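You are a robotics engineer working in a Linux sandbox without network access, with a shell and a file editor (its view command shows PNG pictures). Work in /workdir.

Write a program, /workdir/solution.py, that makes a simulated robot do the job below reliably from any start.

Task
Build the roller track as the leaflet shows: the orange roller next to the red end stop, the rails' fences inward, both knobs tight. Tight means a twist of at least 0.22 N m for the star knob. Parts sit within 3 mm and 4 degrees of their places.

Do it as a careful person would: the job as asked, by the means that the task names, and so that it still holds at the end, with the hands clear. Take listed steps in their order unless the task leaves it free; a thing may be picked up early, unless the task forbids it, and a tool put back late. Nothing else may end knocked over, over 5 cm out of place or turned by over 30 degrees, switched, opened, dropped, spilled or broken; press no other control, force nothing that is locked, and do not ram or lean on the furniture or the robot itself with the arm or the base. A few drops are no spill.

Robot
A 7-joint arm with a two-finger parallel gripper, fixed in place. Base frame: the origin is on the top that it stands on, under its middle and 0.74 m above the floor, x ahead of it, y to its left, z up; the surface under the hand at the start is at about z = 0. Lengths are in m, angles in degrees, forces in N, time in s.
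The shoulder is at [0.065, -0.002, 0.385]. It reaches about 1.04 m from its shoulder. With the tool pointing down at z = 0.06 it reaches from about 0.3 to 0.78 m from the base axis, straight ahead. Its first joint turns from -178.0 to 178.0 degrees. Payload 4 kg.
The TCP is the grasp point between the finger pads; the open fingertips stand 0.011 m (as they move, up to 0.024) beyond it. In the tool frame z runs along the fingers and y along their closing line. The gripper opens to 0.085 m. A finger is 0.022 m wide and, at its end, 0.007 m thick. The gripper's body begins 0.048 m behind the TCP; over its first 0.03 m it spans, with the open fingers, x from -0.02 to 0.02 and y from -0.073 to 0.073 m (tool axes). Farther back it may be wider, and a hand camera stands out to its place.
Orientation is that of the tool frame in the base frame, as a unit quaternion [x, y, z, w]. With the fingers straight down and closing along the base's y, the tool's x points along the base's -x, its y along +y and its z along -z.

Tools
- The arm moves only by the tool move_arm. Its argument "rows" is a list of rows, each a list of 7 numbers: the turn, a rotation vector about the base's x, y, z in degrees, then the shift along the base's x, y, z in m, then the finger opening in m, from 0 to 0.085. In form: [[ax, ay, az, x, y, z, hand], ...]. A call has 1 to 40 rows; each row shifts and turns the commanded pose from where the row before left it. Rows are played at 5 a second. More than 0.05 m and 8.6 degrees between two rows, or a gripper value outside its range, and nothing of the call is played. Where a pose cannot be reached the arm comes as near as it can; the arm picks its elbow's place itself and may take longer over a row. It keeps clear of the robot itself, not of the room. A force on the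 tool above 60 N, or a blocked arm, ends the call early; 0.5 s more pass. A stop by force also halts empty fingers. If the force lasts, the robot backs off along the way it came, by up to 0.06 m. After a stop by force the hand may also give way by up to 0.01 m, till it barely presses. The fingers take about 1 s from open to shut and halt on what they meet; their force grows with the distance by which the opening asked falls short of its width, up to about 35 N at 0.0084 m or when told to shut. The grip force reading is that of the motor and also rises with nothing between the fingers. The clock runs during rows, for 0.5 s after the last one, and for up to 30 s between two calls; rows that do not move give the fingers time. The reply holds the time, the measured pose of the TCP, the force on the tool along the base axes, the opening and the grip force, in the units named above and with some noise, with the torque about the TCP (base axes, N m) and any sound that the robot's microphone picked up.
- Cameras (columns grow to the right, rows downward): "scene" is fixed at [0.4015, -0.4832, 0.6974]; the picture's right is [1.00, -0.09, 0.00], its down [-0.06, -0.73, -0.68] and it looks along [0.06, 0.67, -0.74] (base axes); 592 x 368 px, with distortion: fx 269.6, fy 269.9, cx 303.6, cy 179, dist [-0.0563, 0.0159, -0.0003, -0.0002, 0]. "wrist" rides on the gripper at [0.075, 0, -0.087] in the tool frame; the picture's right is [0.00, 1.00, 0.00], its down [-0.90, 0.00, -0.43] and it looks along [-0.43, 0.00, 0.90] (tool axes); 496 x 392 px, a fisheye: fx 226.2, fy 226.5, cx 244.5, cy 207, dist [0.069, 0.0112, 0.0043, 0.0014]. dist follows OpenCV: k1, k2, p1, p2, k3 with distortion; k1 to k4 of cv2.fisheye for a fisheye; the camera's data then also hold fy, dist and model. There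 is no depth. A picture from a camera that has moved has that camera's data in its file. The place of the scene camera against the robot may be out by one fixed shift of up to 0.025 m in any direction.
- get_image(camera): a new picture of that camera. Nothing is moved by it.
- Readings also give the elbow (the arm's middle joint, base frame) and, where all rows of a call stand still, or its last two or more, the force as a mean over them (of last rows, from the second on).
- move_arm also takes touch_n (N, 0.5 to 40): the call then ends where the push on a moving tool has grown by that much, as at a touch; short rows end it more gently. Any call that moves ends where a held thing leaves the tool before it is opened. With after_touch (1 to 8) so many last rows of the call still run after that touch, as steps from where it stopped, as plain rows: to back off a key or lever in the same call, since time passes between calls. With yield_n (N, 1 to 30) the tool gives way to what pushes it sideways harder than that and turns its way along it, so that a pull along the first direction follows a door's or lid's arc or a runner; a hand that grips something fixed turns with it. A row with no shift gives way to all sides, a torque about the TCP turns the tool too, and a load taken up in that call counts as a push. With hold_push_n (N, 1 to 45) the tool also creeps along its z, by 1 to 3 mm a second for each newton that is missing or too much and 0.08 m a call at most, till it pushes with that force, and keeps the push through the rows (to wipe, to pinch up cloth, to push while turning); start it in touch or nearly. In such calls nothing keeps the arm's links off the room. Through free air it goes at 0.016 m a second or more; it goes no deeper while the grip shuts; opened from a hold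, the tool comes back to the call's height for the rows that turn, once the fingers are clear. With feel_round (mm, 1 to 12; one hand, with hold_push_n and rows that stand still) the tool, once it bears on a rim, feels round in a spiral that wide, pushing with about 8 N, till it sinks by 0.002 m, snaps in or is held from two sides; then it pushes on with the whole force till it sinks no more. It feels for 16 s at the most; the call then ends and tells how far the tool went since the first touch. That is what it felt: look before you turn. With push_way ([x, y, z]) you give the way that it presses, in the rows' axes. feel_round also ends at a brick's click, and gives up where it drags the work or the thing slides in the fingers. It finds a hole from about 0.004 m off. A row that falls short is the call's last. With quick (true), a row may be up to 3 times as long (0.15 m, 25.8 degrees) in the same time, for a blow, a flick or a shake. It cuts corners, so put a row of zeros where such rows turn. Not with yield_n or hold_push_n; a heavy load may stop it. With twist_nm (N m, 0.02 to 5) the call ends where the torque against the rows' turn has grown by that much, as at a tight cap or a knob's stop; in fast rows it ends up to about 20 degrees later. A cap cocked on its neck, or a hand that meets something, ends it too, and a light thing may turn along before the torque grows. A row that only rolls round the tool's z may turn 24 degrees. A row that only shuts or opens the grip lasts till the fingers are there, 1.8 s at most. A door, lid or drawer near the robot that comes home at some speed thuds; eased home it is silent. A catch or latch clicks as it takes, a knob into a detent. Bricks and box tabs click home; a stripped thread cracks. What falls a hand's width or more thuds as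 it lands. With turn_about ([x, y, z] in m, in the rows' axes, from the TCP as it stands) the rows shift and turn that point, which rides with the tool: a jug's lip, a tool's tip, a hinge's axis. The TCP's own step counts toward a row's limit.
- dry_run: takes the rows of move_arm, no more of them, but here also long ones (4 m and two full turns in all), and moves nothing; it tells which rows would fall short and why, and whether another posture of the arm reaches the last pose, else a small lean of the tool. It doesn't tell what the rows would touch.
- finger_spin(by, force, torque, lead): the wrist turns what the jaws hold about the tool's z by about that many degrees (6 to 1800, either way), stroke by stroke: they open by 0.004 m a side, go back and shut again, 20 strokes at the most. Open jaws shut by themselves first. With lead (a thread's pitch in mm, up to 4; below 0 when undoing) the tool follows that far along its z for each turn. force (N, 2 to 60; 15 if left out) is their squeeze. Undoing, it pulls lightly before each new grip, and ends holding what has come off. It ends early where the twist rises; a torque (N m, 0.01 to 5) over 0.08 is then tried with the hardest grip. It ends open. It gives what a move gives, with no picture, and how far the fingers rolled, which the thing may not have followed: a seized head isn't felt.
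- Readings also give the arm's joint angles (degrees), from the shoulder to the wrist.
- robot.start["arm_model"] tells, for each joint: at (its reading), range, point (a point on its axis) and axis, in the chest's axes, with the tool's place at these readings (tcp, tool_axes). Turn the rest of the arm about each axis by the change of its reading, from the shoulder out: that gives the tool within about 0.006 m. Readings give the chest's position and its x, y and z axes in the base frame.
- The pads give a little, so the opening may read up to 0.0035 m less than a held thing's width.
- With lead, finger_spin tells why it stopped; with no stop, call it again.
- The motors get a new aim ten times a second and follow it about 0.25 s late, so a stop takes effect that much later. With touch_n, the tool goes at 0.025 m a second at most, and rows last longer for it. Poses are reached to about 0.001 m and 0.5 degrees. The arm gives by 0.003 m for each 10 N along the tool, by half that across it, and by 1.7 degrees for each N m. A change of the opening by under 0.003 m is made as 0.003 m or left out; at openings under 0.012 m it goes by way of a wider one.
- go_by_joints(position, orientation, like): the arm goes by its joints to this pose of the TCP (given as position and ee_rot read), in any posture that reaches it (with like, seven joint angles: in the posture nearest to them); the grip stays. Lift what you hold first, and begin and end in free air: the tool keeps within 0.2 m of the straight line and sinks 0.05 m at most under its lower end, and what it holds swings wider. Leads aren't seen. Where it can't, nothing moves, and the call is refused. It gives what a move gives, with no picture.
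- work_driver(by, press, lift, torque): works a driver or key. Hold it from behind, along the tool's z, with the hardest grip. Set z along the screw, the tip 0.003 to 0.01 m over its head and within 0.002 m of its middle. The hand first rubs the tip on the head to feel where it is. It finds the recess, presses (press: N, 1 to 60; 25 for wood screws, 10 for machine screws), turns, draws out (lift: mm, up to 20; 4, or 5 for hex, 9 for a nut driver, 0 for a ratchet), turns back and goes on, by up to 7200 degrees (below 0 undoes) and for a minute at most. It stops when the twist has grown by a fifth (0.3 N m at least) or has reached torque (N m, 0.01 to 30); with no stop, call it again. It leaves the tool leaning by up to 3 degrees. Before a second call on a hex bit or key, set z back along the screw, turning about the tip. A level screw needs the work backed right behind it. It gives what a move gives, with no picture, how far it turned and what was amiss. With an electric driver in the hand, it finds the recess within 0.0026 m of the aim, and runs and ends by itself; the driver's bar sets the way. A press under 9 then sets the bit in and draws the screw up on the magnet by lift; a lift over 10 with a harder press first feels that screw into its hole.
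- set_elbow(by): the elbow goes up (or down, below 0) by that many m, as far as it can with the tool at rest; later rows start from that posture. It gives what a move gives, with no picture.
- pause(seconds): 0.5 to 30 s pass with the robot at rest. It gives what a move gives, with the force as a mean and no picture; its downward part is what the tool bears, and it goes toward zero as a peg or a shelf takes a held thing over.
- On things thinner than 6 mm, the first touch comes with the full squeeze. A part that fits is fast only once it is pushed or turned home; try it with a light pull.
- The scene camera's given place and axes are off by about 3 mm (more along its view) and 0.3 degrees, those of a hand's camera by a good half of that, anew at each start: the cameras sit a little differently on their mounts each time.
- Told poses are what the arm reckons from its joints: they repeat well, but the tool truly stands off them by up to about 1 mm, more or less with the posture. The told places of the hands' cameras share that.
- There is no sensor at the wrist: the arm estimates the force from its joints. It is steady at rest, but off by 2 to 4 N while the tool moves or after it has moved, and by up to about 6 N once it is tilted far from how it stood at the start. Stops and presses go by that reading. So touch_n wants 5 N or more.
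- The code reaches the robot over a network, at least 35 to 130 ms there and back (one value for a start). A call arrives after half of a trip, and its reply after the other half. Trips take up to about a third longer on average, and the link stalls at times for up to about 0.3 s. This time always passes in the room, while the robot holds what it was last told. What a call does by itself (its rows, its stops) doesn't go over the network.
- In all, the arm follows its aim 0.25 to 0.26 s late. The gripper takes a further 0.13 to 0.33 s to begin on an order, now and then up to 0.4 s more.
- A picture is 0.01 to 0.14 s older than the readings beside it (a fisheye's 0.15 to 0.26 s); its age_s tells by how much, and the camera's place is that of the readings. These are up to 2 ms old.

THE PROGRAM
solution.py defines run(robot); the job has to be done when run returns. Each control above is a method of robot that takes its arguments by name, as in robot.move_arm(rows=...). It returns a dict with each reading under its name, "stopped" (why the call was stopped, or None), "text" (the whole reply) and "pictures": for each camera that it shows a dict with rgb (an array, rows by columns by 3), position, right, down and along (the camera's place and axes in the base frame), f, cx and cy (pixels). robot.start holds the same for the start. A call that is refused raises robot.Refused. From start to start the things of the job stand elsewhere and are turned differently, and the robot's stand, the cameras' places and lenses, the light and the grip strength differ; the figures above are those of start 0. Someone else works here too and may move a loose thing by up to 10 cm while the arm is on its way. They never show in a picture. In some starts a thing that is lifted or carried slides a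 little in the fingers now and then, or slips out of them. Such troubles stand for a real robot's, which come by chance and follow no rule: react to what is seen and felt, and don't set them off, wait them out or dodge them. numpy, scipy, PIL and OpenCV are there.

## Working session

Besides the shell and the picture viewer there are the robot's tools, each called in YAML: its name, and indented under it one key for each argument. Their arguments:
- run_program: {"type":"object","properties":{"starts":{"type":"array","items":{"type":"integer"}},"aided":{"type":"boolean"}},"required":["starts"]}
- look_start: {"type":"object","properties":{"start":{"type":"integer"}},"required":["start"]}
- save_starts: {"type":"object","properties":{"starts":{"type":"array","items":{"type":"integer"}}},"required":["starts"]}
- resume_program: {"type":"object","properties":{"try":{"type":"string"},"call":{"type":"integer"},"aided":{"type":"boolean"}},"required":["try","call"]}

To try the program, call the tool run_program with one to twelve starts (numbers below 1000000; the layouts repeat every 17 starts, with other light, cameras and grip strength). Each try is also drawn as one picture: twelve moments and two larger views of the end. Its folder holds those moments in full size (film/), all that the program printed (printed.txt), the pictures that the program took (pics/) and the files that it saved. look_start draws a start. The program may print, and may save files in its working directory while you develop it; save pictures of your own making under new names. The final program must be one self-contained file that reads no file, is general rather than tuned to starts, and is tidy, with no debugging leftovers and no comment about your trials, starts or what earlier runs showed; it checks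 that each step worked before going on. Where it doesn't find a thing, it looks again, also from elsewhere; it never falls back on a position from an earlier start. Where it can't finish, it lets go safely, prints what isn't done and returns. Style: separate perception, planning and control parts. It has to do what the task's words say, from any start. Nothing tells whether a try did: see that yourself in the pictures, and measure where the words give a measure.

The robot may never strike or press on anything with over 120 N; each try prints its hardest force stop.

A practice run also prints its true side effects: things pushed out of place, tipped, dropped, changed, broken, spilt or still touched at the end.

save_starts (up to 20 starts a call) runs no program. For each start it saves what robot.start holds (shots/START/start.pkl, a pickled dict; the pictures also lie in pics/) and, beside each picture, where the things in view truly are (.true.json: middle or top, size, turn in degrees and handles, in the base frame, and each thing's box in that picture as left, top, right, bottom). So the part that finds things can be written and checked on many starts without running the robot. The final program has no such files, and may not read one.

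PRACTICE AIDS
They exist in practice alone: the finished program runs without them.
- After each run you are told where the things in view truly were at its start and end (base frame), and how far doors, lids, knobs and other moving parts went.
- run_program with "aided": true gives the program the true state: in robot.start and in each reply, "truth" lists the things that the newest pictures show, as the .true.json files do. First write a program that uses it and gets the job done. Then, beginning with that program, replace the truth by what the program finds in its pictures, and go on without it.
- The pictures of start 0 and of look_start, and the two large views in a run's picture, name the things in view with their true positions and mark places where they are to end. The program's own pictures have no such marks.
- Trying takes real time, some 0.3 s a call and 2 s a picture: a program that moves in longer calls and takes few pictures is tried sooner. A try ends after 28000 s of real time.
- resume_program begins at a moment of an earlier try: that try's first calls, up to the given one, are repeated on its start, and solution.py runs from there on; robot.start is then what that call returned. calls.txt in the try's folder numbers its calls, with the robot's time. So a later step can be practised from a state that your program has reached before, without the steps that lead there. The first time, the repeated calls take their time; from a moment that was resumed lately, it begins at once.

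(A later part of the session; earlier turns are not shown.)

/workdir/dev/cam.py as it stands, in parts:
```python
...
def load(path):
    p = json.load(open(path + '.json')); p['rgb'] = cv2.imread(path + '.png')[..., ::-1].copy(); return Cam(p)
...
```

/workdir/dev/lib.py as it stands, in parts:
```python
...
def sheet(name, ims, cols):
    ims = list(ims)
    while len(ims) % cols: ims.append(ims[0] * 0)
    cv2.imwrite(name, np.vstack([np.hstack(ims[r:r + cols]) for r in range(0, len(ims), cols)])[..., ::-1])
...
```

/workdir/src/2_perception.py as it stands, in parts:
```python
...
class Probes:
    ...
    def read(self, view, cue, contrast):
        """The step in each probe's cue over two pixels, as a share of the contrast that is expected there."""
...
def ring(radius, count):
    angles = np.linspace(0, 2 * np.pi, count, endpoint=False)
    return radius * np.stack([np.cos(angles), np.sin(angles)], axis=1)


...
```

View /workdir/m1.png

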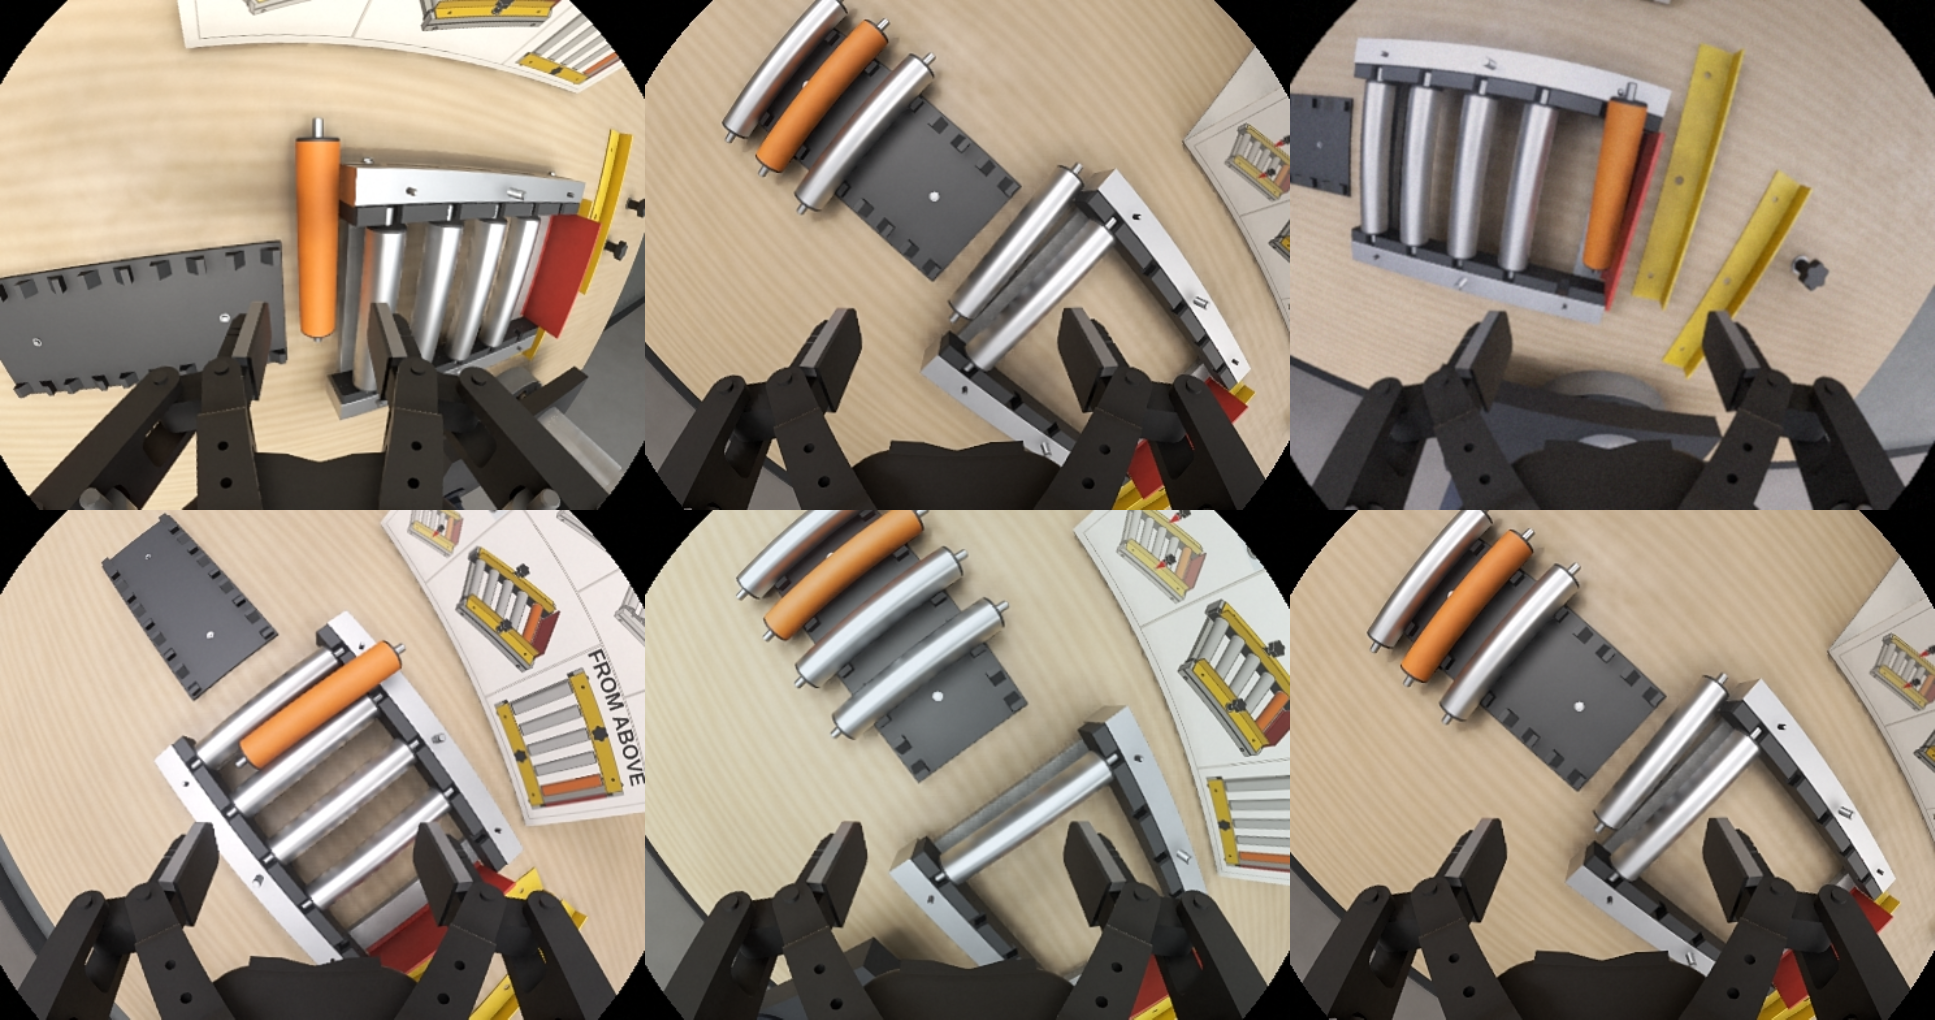

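```bash
cd /workdir && for r in 009 010 015 016 017 019; do for d in runs/${r}_*; do s=$(grep -h "Setback\|Not done" $d/printed.txt | tr '\n' ';' | cut -c1-260); [ -n "$s" ] && echo "$d $s"; done; done; grep -n "J \[" runs/021_start1/trace.txt | grep "survey.shoot\|examine.look" | sed 's/.*rest 0 *//; s/F \[.*J/J/' | sed -n '1,5p;11,36p'; grep "survey\|let_go" runs/021_start0/trace.txt | grep -v travel | sed 's/F \[.*J/J/' | cut -c1-130 | sed -n '28,45p'
```

```text
runs/015_start103 Setback: the knob does not get tight;
runs/015_start104 Setback: the knob does not get tight;
runs/015_start105 Setback: the knob does not get tight;Setback: the knob does not get tight;Setback: the knob does not get tight;Setback: the right knob is not to be seen in its seat;
runs/015_start108 Setback: the knob does not get tight;
runs/015_start109 Setback: the knob slipped out of the fingers;
runs/015_start110 Setback: the knob does not get tight;Setback: the knob does not get tight;
runs/015_start111 Setback: the knob does not get tight;Setback: the frame is not where it was seen;Setback: the frame is not where it was seen;Setback: the knob does not sit in the fingers as it should;Setback: the knob does not get tight;Setback: the knob does not get tight;Se
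runs/015_start112 Setback: the knob does not get tight;
runs/015_start113 Setback: the knob does not sit in the fingers as it should;Setback: the knob does not get tight;
runs/015_start114 Setback: the rail does not sit in the fingers as it should;Setback: the rail is not where it was seen;Setback: no rail was found;Setback: the rail is not where it was seen;Setback: the rail is not where it was seen;Setback: the rail is not where it was seen;Se
runs/015_start115 Setback: the knob does not get tight;
runs/016_start208 Setback: no knob was found;Setback: no knob was found;Setback: no knob was found;Setback: no knob was found;Setback: no knob was found;Setback: no knob was found;Not done: left knob not fitted;
runs/016_start216 Setback: the rail slipped out of the fingers;
runs/017_start204 Setback: the rail is not where it was seen;
runs/017_start209 Setback: the right knob does not go into its seat;Setback: the right knob does not go into its seat;Setback: the right knob does not go into its seat;Setback: the knob does not get tight;Setback: the fingers did not shut on the knob;Setback: the fingers did no
runs/017_start212 Setback: the hand can't get at the steel roller;Setback: the hand can't get at the steel roller;Setback: the hand can't get at the steel roller;Setback: the hand can't get at the steel roller;Setback: the hand can't get at the steel roller;Setback: the hand ca
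runs/017_start225 Setback: the hand can't get at the steel roller;Setback: the rail slipped out of the fingers;Setback: the left rail does not go into its seat;
runs/019_start220 Setback: the frame was not found;Setback: the frame was not found;Setback: the frame was not found;Setback: the frame was not found;Setback: the frame was not found;Setback: the frame was not found;Not done: steel roller 1 not fitted, steel roller 2 not fitted
runs/019_start224 Setback: no rail was found;Setback: no rail was found;Setback: no rail was found;Setback: no rail was found;Setback: no rail was found;Setback: no rail was found;Not done: left rail not fitted, right knob not fitted, left knob not fitted;
runs/019_start229 Setback: the knob slipped out of the fingers;Setback: the knob is not where it was seen;Setback: the knob is not where it was seen;Setback: the knob is not where it was seen;Setback: the knob is not where it was seen;Setback: the knob is not where it was seen;
runs/019_start242 Setback: the knob slipped out of the fingers;
[0.1587, 0.3671, 0.3197] y75.1 p-15.2 r0.2 J [73, 6, -1, 119, 0, 38, 0]
[0.3711, 0.2184, 0.3198] y34.9 p-14.8 r-0.3 J [54, 6, 21, 120, -3, 39, 3]
[0.4386, -0.0331, 0.3205] y-5.2 p-14.8 r-0.1 J [28, 6, 37, 120, -7, 39, 7]
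[0.3291, -0.2678, 0.3195] y-44.9 p-14.9 r0.1 J [5, 8, 57, 121, -12, 40, 14]
[0.0927, -0.3786, 0.3206] y-84.9 p-15.1 r-0.0 J [-23, 10, 71, 121, -19, 41, 21]
[0.2592, 0.3199, 0.1639] y58.4 p-13.2 r0.1 J [63, 27, 6, 131, -24, 8, 25]
[0.3352, 0.3151, 0.1587] y58.2 p0.1 r24.9 J [30, 41, -2, 103, -27, 49, 46]
[0.3144, 0.41, 0.1719] y58.0 p24.7 r0.1 J [63, 55, 11, 67, -7, 82, 5]
[0.2201, 0.3867, 0.159] y58.2 p0.2 r-25.1 J [100, 43, 26, 104, 7, 45, -27]
[0.2922, 0.303, 0.1596] y147.5 p0.3 r-25.1 J [79, 34, 40, 143, 56, -29, 39]
[0.3438, 0.3139, 0.1603] y57.6 p-0.1 r25.1 J [7, 49, -38, 101, 6, 45, 15]
[0.3241, 0.4098, 0.1719] y56.8 p25.1 r-0.1 J [47, 58, -22, 64, 16, 85, -11]
[0.2301, 0.3874, 0.1606] y57.0 p-0.1 r-24.9 J [75, 42, -10, 102, 37, 53, -54]
[0.2915, 0.3031, 0.1591] y147.4 p-0.1 r-25.1 J [29, 33, -27, 141, 146, 20, -48]
[0.3434, 0.3142, 0.1597] y57.4 p0.4 r25.3 J [57, 47, 40, 103, 125, -68, -110]
[0.3242, 0.4104, 0.1716] y57.3 p24.8 r-0.1 J [78, 63, 49, 66, 144, -91, -155]
[0.23, 0.3877, 0.1602] y57.0 p0.1 r-25.1 J [123, 65, 73, 104, 137, -58, -160]
[-0.053, -0.439, 0.2432] y-104.3 p-25.1 r0.3 J [-52, 40, 79, 126, 100, -45, -104]
[-0.0784, -0.5383, 0.2748] y-104.9 p12.9 r0.2 J [-78, 66, 82, 56, 119, -107, -147]
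[-0.0042, -0.5183, 0.2567] y-104.2 p0.1 r-24.7 J [-48, 74, 97, 79, 126, -88, -152]
[0.3816, -0.383, 0.3192] y-50.1 p-14.6 r0.1 J [0, 55, 98, 101, 113, -82, -124]
[0.5523, -0.0859, 0.3201] y-10.1 p-14.8 r0.0 J [39, 56, 99, 101, 112, -83, -123]
[0.4924, 0.2499, 0.3201] y30.3 p-15.0 r0.1 J [78, 57, 101, 101, 111, -85, -122]
[0.2304, 0.4695, 0.32] y69.8 p-15.1 r0.4 J [118, 59, 103, 101, 110, -87, -122]
[-0.1107, 0.469, 0.3202] y110.2 p-14.9 r-0.0 J [157, 61, 105, 101, 108, -90, -121]
[0.2928, 0.302, 0.1614] y147.0 p0.2 r-24.5 J [100, 58, 82, 143, 78, -64, 16]
[0.3441, 0.3142, 0.1618] y57.0 p0.0 r25.1 J [72, 65, 74, 104, 107, -95, -97]
[0.3252, 0.4098, 0.1741] y57.1 p25.1 r-0.3 J [85, 75, 77, 66, 123, -105, -142]
[0.231, 0.387, 0.1614] y57.0 p0.0 r-24.7 J [125, 80, 92, 104, 120, -75, -146]
[0.2949, 0.3032, 0.1618] y146.8 p-0.0 r-25.2 J [100, 59, 84, 143, 77, -67, 16]
[0.3472, 0.3143, 0.1623] y56.9 p0.2 r25.2 J [72, 66, 75, 103, 107, -96, -97]
#198 352.7 _ad.survey.shoot.rest 0  [0.4262, 0.0991, 0.3203] y15.3 p-14.7 r-0.0 J [45, 6, 33, 120, -6, 39, 7]
#201 357.0 _ad.survey.shoot.rest 0  [0.4051, -0.1603, 0.32] y-25.1 p-15.2 r-0.0 J [18, 7, 49, 121, -10, 39, 11]
#204 361.4 _ad.survey.shoot.rest 0  [0.2209, -0.3443, 0.3197] y-64.9 p-15.1 r0.1 J [-7, 9, 65, 121, -16, 40, 18]
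#207 365.5 _ad.survey.shoot.rest 0  [-0.0381, -0.3672, 0.3197] y-104.5 p-15.1 r-0.2 J [-40, 13, 77, 121, -23, 42, 26]
#217 404.3 _bu.let_go 2  [0.3885, 0.3727, 0.1122] y0.4 p0.2 r-17.9 J [75, 60, 39, 79, -24, 64, -34] miss [-0.8 -0.5  0.8  0.1  0. 
#219 410.0 _ad.survey.shoot.rest 0  [0.1897, 0.3566, 0.3199] y70.1 p-15.1 r0.1 J [71, 6, 1, 119, 0, 39, 1]
#222 414.1 _ad.survey.shoot.rest 0  [0.3896, 0.1899, 0.3199] y30.0 p-14.7 r-0.0 J [51, 6, 24, 120, -4, 39, 5]
#225 418.4 _ad.survey.shoot.rest 0  [0.4342, -0.0659, 0.3194] y-9.8 p-15.0 r-0.3 J [26, 6, 40, 120, -7, 39, 8]
#228 423.7 _ad.survey.shoot.rest 0  [0.3048, -0.2915, 0.3192] y-49.7 p-15.0 r0.1 J [1, 8, 58, 121, -14, 40, 16]
#231 427.8 _ad.survey.shoot.rest 0  [0.0595, -0.3803, 0.32] y-89.9 p-14.8 r-0.2 J [-28, 11, 72, 121, -19, 42, 22]
#241 459.0 _bu.let_go 2  [0.3892, 0.3727, 0.1116] y0.2 p-0.1 r-17.8 J [74, 59, 37, 79, -22, 63, -35] miss [ 0.2 -1.  -0.2  0.1 -0.
#244 466.6 _bu.let_go 1  [0.2316, 0.4045, 0.3194] y53.4 p-9.3 r-6.8 J [78, 18, 5, 102, 9, 52, -24] stops so far: 1 miss [0. 0. 0. 
#246 469.4 _ad.survey.shoot.rest 0  [0.2502, 0.329, 0.3202] y59.9 p-14.8 r0.2 J [63, 6, 4, 119, -1, 39, 1] stops so far: 1
#249 473.5 _ad.survey.shoot.rest 0  [0.4176, 0.1303, 0.3199] y20.3 p-14.8 r-0.1 J [38, 6, 21, 120, -4, 39, 4] stops so far: 1
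#252 477.8 _ad.survey.shoot.rest 0  [0.4163, -0.1288, 0.3199] y-19.8 p-14.9 r-0.1 J [18, 6, 42, 120, -8, 39, 9] stops so far: 1
#255 482.1 _ad.survey.shoot.rest 0  [0.2507, -0.3288, 0.3195] y-59.7 p-15.0 r0.1 J [-9, 8, 57, 121, -13, 40, 15] stops so far: 1
#258 486.3 _ad.survey.shoot.rest 0  [-0.0055, -0.3745, 0.3198] y-100.0 p-14.9 r0.1 J [-38, 11, 73, 121, -20, 42, 23] stops so far:
#268 517.8 _bu.let_go 2  [0.3894, 0.3727, 0.1121] y0.2 p0.0 r-17.6 J [72, 58, 34, 79, -19, 62, -37] stops so far: 1 miss [-0.7 -0.
```

```bash
cd /workdir && grep -h "survey.shoot" runs/0{19,20,21}*/trace.txt | grep " y\(8[0-9]\|9[0-9]\|1[0-9][0-9]\)\." | sed 's/.*rest 0 *//; s/F \[.*J/J/' | sort | awk 'NR%4==0' | head -24; grep -h "blocked\|out of reach" runs/0{15,17,18,19,20,21}*/trace.txt | sed 's/F \[.*J/J/' | cut -c1-260 | head -30
```

```text
[-0.1115, 0.47, 0.3199] y109.8 p-14.9 r-0.0 J [67, 39, -71, 98, 50, 60, -42]
[-0.1178, 0.3809, 0.32] y114.6 p-14.8 r0.1 J [60, 33, -80, 111, 47, 56, -46]
[-0.1805, 0.3444, 0.3209] y125.1 p-14.6 r0.3 J [71, 29, -75, 111, 42, 52, -40]
[-0.1809, 0.3442, 0.3194] y125.1 p-14.8 r0.2 J [69, 36, -83, 111, 50, 58, -48]
[-0.1815, 0.3439, 0.3204] y124.8 p-15.0 r0.4 J [70, 31, -78, 111, 45, 53, -43]
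[0.0158, 0.4984, 0.32] y95.0 p-15.4 r0.1 J [51, 39, -71, 98, 50, 59, -42]
[0.0165, 0.4987, 0.3204] y95.2 p-14.8 r0.1 J [52, 37, -68, 97, 47, 58, -39]
[0.0166, 0.4985, 0.3204] y95.4 p-14.7 r0.4 J [53, 37, -66, 97, 45, 57, -37]
[0.0177, 0.4978, 0.3199] y94.8 p-15.1 r0.2 J [54, 35, -63, 98, 43, 55, -36]
[0.0597, 0.3799, 0.3202] y89.6 p-14.8 r0.2 J [85, 6, -5, 119, 0, 39, 0]
[0.0601, 0.4991, 0.32] y89.5 p-15.0 r-0.1 J [52, 31, -56, 98, 37, 52, -32]
[0.0604, 0.3803, 0.3203] y90.0 p-14.8 r-0.3 J [87, 6, -2, 119, 0, 39, 0]
[0.0606, 0.3806, 0.3197] y90.2 p-14.7 r-0.3 J [82, 6, -7, 119, 2, 39, -1]
[0.0933, 0.3781, 0.3213] y85.0 p-15.2 r0.1 J [142, 59, 119, 121, 116, -91, -106]
[0.1043, 0.498, 0.3192] y84.9 p-15.5 r0.0 J [40, 42, -76, 98, 54, 63, -45]
[0.1261, 0.3748, 0.3201] y80.2 p-15.4 r-0.5 J [84, 6, 5, 120, 0, 38, 0]
#365 893.7 _tr.travel.follow 24  [-0.1894, 0.0923, 0.3199] y-179.4 p-2.8 r20.7 J [166, 8, 31, 120, 157, -67, -123] out of reach, approached as far as the arm can: row 8 (row 8: the arm would meet the robot's body; short by 0.024 m and 5.0 degrees) miss [-337. 
#367 895.5 _tr.travel.follow 19  [-0.1893, 0.0922, 0.32] y-179.2 p-2.9 r20.7 J [169, 8, 35, 120, 156, -67, -122] out of reach, approached as far as the arm can: row 2 (row 2: the arm would meet the robot's body; short by 0.029 m and 7.0 degrees) miss [-348.5 -
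#369 897.4 _tr.travel.follow 15  [-0.1902, 0.0936, 0.32] y-179.8 p-2.8 r20.7 J [169, 8, 35, 120, 156, -67, -122] out of reach, approached as far as the arm can: row 2 (row 2: the arm would meet the robot's body; short by 0.033 m and 7.0 degrees) miss [-251.  -
#371 899.2 _tr.travel.follow 21  [-0.1901, 0.0936, 0.3201] y-179.7 p-2.9 r20.7 J [169, 8, 35, 120, 156, -67, -122] out of reach, approached as far as the arm can: row 2 (row 2: the arm would meet the robot's body; short by 0.028 m and 6.0 degrees) miss [-411.5
#242 464.2 _tr.travel.follow 26  [0.2311, 0.4045, 0.3195] y53.4 p-9.3 r-6.8 J [78, 18, 5, 102, 9, 52, -24] stops so far: 1 stopped in row 19: the arm was blocked (arm near the robot's body) miss [138.   25.8  -0.4  -7.7  -4.4 -32.1]
#104 204.7 _tr.travel.follow 24  [-0.1109, -0.4338, 0.2682] y-167.5 p10.3 r-0.0 J [-77, 75, 107, 89, 106, -117, -175] out of reach, approached as far as the arm can: row 17 (row 17: joint 6, 7 at its end (1 is at the shoulder); short by 0.005 m and 3.0 degrees
#237 503.2 _tr.travel.follow 14  [0.2437, 0.4403, 0.1584] y15.8 p-0.3 r-7.2 J [106, 97, 117, 94, 92, -116, -175] out of reach, approached as far as the arm can: row 10 (row 10: joint 6, 7 at its end (1 is at the shoulder); short by 0.004 m and 2.0 degrees) mis
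#363 761.2 _tr.travel.follow 14  [0.0401, 0.4298, 0.3197] y92.7 p-11.1 r-0.3 J [148, 33, 84, 109, 136, -62, -135] out of reach, approached as far as the arm can: row 13 (row 13: the arm would meet the robot's body; short by 0.022 m and 4.0 degrees) miss [-20.6
#443 937.2 _tr.travel.follow 38  [0.4647, 0.3119, 0.3201] y-11.9 p-3.4 r0.5 J [74, 77, 120, 84, 101, -117, -175] out of reach, approached as far as the arm can: row 27 (row 27: joint 6, 7 at its end (1 is at the shoulder); short by 0.026 m and 1.0 degrees) mis
#460 992.5 _tr.travel.follow 40  [0.4672, 0.2744, 0.3193] y-18.5 p-2.9 r0.1 J [72, 76, 120, 88, 103, -117, -175] out of reach, approached as far as the arm can: row 37 (row 37: joint 6, 7 at its end (1 is at the shoulder); short by 0.02 m and 1.0 degrees)
#461 993.5 _tr.travel.follow 9  [0.4406, 0.2988, 0.319] y-15.6 p-2.4 r0.2 J [76, 76, 120, 89, 104, -117, -175] out of reach, approached as far as the arm can: row 2 (row 2: joint 6, 7 at its end (1 is at the shoulder); short by 0.038 m and 2.0 degrees) miss [ 
#478 1043.1 _tr.travel.follow 40  [0.451, 0.298, 0.3193] y-15.2 p-2.8 r0.1 J [75, 76, 120, 88, 103, -117, -175] out of reach, approached as far as the arm can: row 34 (row 34: joint 6, 7 at its end (1 is at the shoulder); short by 0.025 m and 1.0 degrees)
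#496 1093.5 _tr.travel.follow 40  [0.4398, 0.3111, 0.3201] y-13.3 p-3.1 r0.1 J [77, 76, 120, 88, 103, -117, -175] out of reach, approached as far as the arm can: row 31 (row 31: joint 6, 7 at its end (1 is at the shoulder); short by 0.014 m and 0.0 degrees)
#514 1148.1 _tr.travel.follow 40  [0.4606, 0.2853, 0.3196] y-17.0 p-2.8 r0.1 J [73, 76, 120, 87, 103, -117, -175] out of reach, approached as far as the arm can: row 36 (row 36: joint 6, 7 at its end (1 is at the shoulder); short by 0.008 m and 0.0 degrees)
#515 1149.1 _tr.travel.follow 8  [0.4255, 0.3135, 0.3194] y-13.4 p-2.4 r0.2 J [79, 76, 121, 89, 104, -117, -175] out of reach, approached as far as the arm can: row 2 (row 2: joint 6, 7 at its end (1 is at the shoulder); short by 0.029 m and 1.0 degrees) miss 
#532 1204.7 _tr.travel.follow 40  [0.4495, 0.2991, 0.3196] y-14.8 p-3.0 r0.2 J [75, 76, 120, 88, 103, -117, -175] out of reach, approached as far as the arm can: row 33 (row 33: joint 6, 7 at its end (1 is at the shoulder); short by 0.025 m and 1.0 degrees)
```

View /workdir/runs/021_start0/film/09_451s.png

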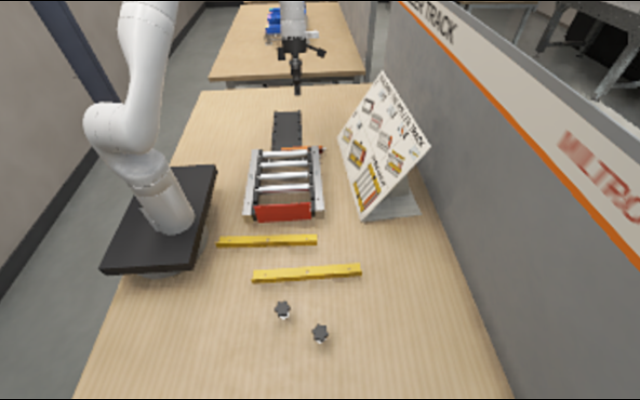

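```bash
cd /workdir && cat > dev/g2.py <<'E'
exec(open('/workdir/dev/lib.py').read())
ims=[]
for i in (0,1,4,5,12,15):
    d=pickle.load(open(f'/workdir/shots/{i}/start.pkl','rb')); p=d['pictures']['scene']; im=p['rgb'].copy()
    R=np.array([p['right'],p['down'],p['along']]); K=np.array([[p['f'],0,p['cx']],[0,p.get('fy',p['f']),p['cy']],[0,0,1.]])
    for r,c in ((.7,(0,255,0)),(.8,(255,0,0)),(.9,(0,0,255))):
        P=np.c_[ring(r,120),np.zeros(120)]; L=(P-p['position'])@R.T; L=L[(L[:,2]>.1)&(np.abs(L[:,0]/L[:,2])<1.3)&(np.abs(L[:,1]/L[:,2])<1.)]
        for uv in cv2.projectPoints(L,np.zeros(3),np.zeros(3),K,np.array(p['dist'],float))[0][:,0]: cv2.circle(im,tuple(uv.astype(int).tolist()),1,c,-1)
    ims.append(cv2.resize(im,(592,368)))
sheet('/workdir/m1.png',ims,3)
E
python3 dev/g2.py
```

```text
(no output)
```

View /workdir/m1.png

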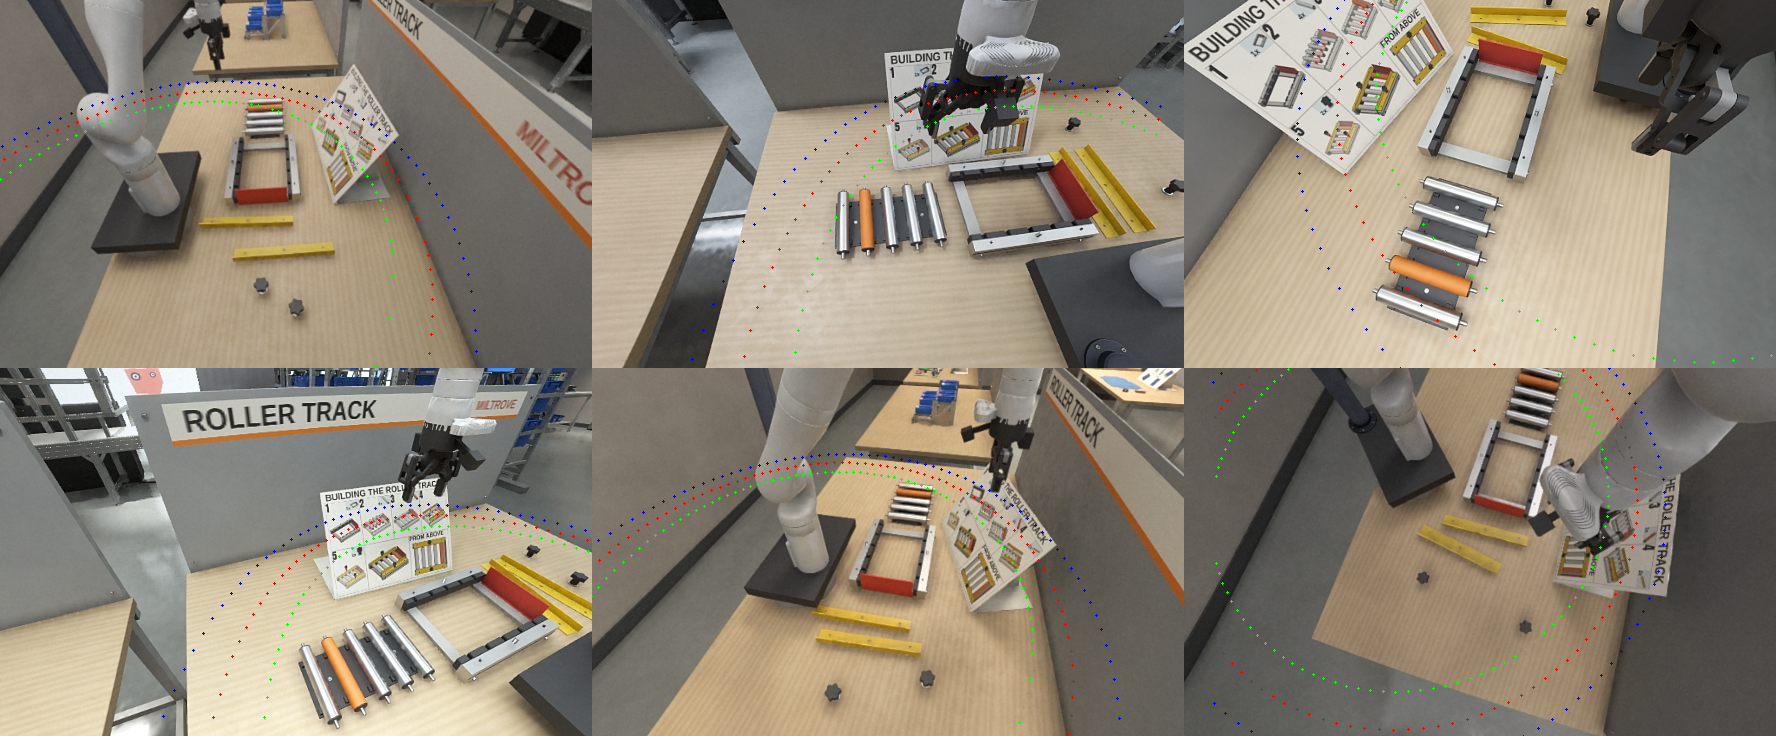

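```bash
cd /workdir && grep -B3 "rail is not where" runs/021_start10/trace.txt | sed 's/F \[.*J/J/' | cut -c1-200; grep -A14 "HUNT3" runs/021_start10/trace.txt | grep -m3 fit | cut -c1-200;  grep -B4 "rail is not where" runs/020_start3/trace.txt runs/017_start204/trace.txt -h | sed 's/F \[.*J/J/' | cut -c1-200; grep -B22 "does not go into" runs/021_start5/trace.txt | sed 's/F \[.*J/J/' | grep -v "^#.*shoot" | cut -c1-200 | tail -14
```

```text
#221 431.8 approach.look.shoot.rest 0  [0.3344, 0.1545, 0.2017] y72.2 p6.4 r-0.8 J [43, 23, 13, 123, 0, 37, 41]
    fit131 v59 best_of.settle rail s0.63 n174 moved [ 0.17  0.04  0.4   0.03 -0.01 -0.08] at [311.3 146.9  67.7] 72.3
    fit132 v59 refit.settle rail s0.63 n174 moved [-0.02  0.    0.17  0.03 -0.02  0.  ] at [311.3 146.9  67.9] 72.3
PRINT Setback: the rail is not where it was seen
--
#252 513.6 approach.look.shoot.rest 0  [0.3332, 0.1549, 0.2015] y72.5 p6.0 r-1.0 J [38, 22, 6, 124, 3, 37, 36]
    fit143 v69 best_of.settle rail s0.61 n176 moved [ 0.13  0.17  0.54  0.02 -0.   -0.07] at [311.  146.5  67.8] 72.2
    fit144 v69 refit.settle rail s0.60 n177 moved [-0.02 -0.02  0.24  0.02 -0.   -0.  ] at [311.  146.5  68.1] 72.2
PRINT Setback: the rail is not where it was seen
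--
#305 631.0 take.follow 2  [0.2801, -0.0525, 0.0696] y-0.9 p6.2 r0.1 J [-10, 43, 1, 142, -19, 0, 31] miss [-1.   0.6 -1.1 -0.   0.3  0.1]
#306 632.1 take.look.shoot.rest 0  [0.2805, -0.0526, 0.0701] y-0.9 p6.0 r0.1 J [-11, 43, 1, 142, -19, 0, 31]
    fit165 v84 best_of.settle rail s0.00 n171 moved [0. 0. 0. 0. 0. 0.] at [276.1 -31.6   0.1] -1.0
PRINT Setback: the rail is not where it was seen
    fit155 v79 best_of.settle rail s0.71 n178 moved [ 0.01  0.61  0.31  0.02 -0.   -0.21] at [310.5 147.   67.7] 72.2
    fit156 v79 refit.settle rail s0.71 n178 moved [-0.02 -0.    0.15  0.02 -0.01  0.  ] at [310.6 147.   67.9] 72.2
    fit157 v80 best_of.settle rail s0.79 n163 moved [-0.34 -0.5  -0.14 -0.02 -0.01  0.07] at [310.9 146.5  67.6] 72.3
    fit49 v25 best_of.settle rail s0.92 n197 moved [-0.11 -1.    0.48  0.03 -0.04  0.04] at [281.6 -88.7  -1. ] -8.3
#79 159.8 take.follow 2  [0.2807, -0.11, 0.0691] y-8.6 p3.3 r0.1 J [-24, 43, 1, 141, -1, -1, 18] miss [-0.6 -0.3 -0.3 -0.   0.3 -0.3]
#80 161.0 take.look.shoot.rest 0  [0.281, -0.1103, 0.0693] y-8.6 p3.3 r0.1 J [-24, 43, 1, 141, -1, -1, 18]
    fit50 v26 best_of.settle rail s0.02 n176 moved [ 0.   -7.8  -0.02  0.    0.   -0.52] at [280.5 -96.4  -1. ] -8.8
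PRINT Setback: the rail is not where it was seen
--
    fit60 v30 confirm.refit rail s0.89 n202 moved [-0.36 -1.23  0.15  0.04 -0.03 -0.03] at [ 390.2 -118.8   -0.2] -0.1
#115 161.8 take.follow 2  [0.3901, -0.1403, 0.0693] y-0.3 p0.1 r-0.0 J [-19, 44, 5, 123, -16, 12, 39] miss [-0.2 -0.2 -0.5 -0.   0.1 -0.3]
#116 162.8 take.look.shoot.rest 0  [0.3902, -0.1402, 0.0698] y-0.3 p-0.0 r-0.0 J [-19, 44, 5, 124, -16, 12, 39]
    fit61 v31 confirm.refit rail s0.54 n171 moved [ 0.01 -6.22  0.5   0.02 -0.01  0.07] at [ 390.2 -125.     0.3] 0.0
PRINT Setback: the rail is not where it was seen
    fit130 v93 aim.fit_held steel roller s0.66 n101 moved [ 1.11  0.38 11.39  0.01  5.57 -0.33] at [281.6 220.5  88.8] -0.5
    fit131 v93 aim.fit_held steel roller s0.28 n107 moved [ 0.83  0.14  5.91 -0.    7.47 -0.22] at [282.9 220.2  83.6] -0.3
    fit132 v93 aim.locate_frame frame s0.91 n341 moved [ 0.23  0.14 -0.54  0.02  0.1   0.04] at [280.9 100.1  -0.5] -90.0
#238 469.7 put.lay_roller.follow 1  [0.2802, 0.2195, 0.063] y0.3 p0.8 r0.1 J [28, 46, -20, 131, 74, 14, -116] miss [ 0.8 -0.2  5.6  0.1 -0.5  0.1]
#239 470.7 put.lay_roller.feel_to 1 ['touch_n'] [0.2803, 0.2195, 0.0629] y0.2 p0.9 r0.0 J [28, 46, -20, 131, 73, 15, -116] stopped in row 1: touch miss [ 0.9 -0.2 24.5  0.  -0.4  0. ]
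#240 471.6 put.follow 1  [0.2792, 0.2199, 0.0688] y0.5 p1.8 r0.2 J [25, 46, -24, 130, 69, 17, -111] miss [-0.2  0.2 -0.6  0.2  0.5  0.2]
#241 472.8 _tr.travel.follow 3  [0.2792, 0.22, 0.0803] y0.5 p1.1 r-0.3 J [24, 45, -26, 130, 66, 19, -109] miss [-0.2  0.3  0.9 -0.3 -0.2  0.3]
    fit133 v94 aim.fit_held steel roller s0.52 n112 moved [-0.33  0.55  0.15  0.   -0.01  0.49] at [280.2 220.7  77.9] 0.6
    fit134 v94 aim.fit_held steel roller s0.74 n98 moved [-0.42 -0.41  6.69 -0.    0.43  0.29] at [280.1 219.8  84.5] 0.4
    fit135 v94 aim.locate_frame frame s0.90 n321 moved [-0.02 -0.1  -0.59  0.02  0.16  0.  ] at [280.8 100.1  -0.6] -90.0
#244 475.2 put.lay_roller.follow 1  [0.281, 0.2199, 0.0618] y-0.1 p0.5 r0.3 J [31, 46, -17, 131, 75, 12, -118] miss [ 1.2 -0.1 10.9  0.4 -0.4 -0.2]
#245 476.3 put.lay_roller.feel_to 1 ['touch_n'] [0.2813, 0.2203, 0.0599] y-0.0 p0.7 r0.3 J [30, 46, -17, 131, 74, 12, -117] stopped in row 1: touch miss [ 1.5  0.3 28.   0.4 -0.2 -0.1]
#246 477.1 put.follow 1  [0.2786, 0.2193, 0.0634] y0.0 p0.9 r-0.1 J [29, 46, -19, 131, 72, 14, -115] miss [-1.2 -0.7  0.5 -0.1  0.1 -0.1]
PRINT Setback: the steel roller 1 does not go into its seat
```

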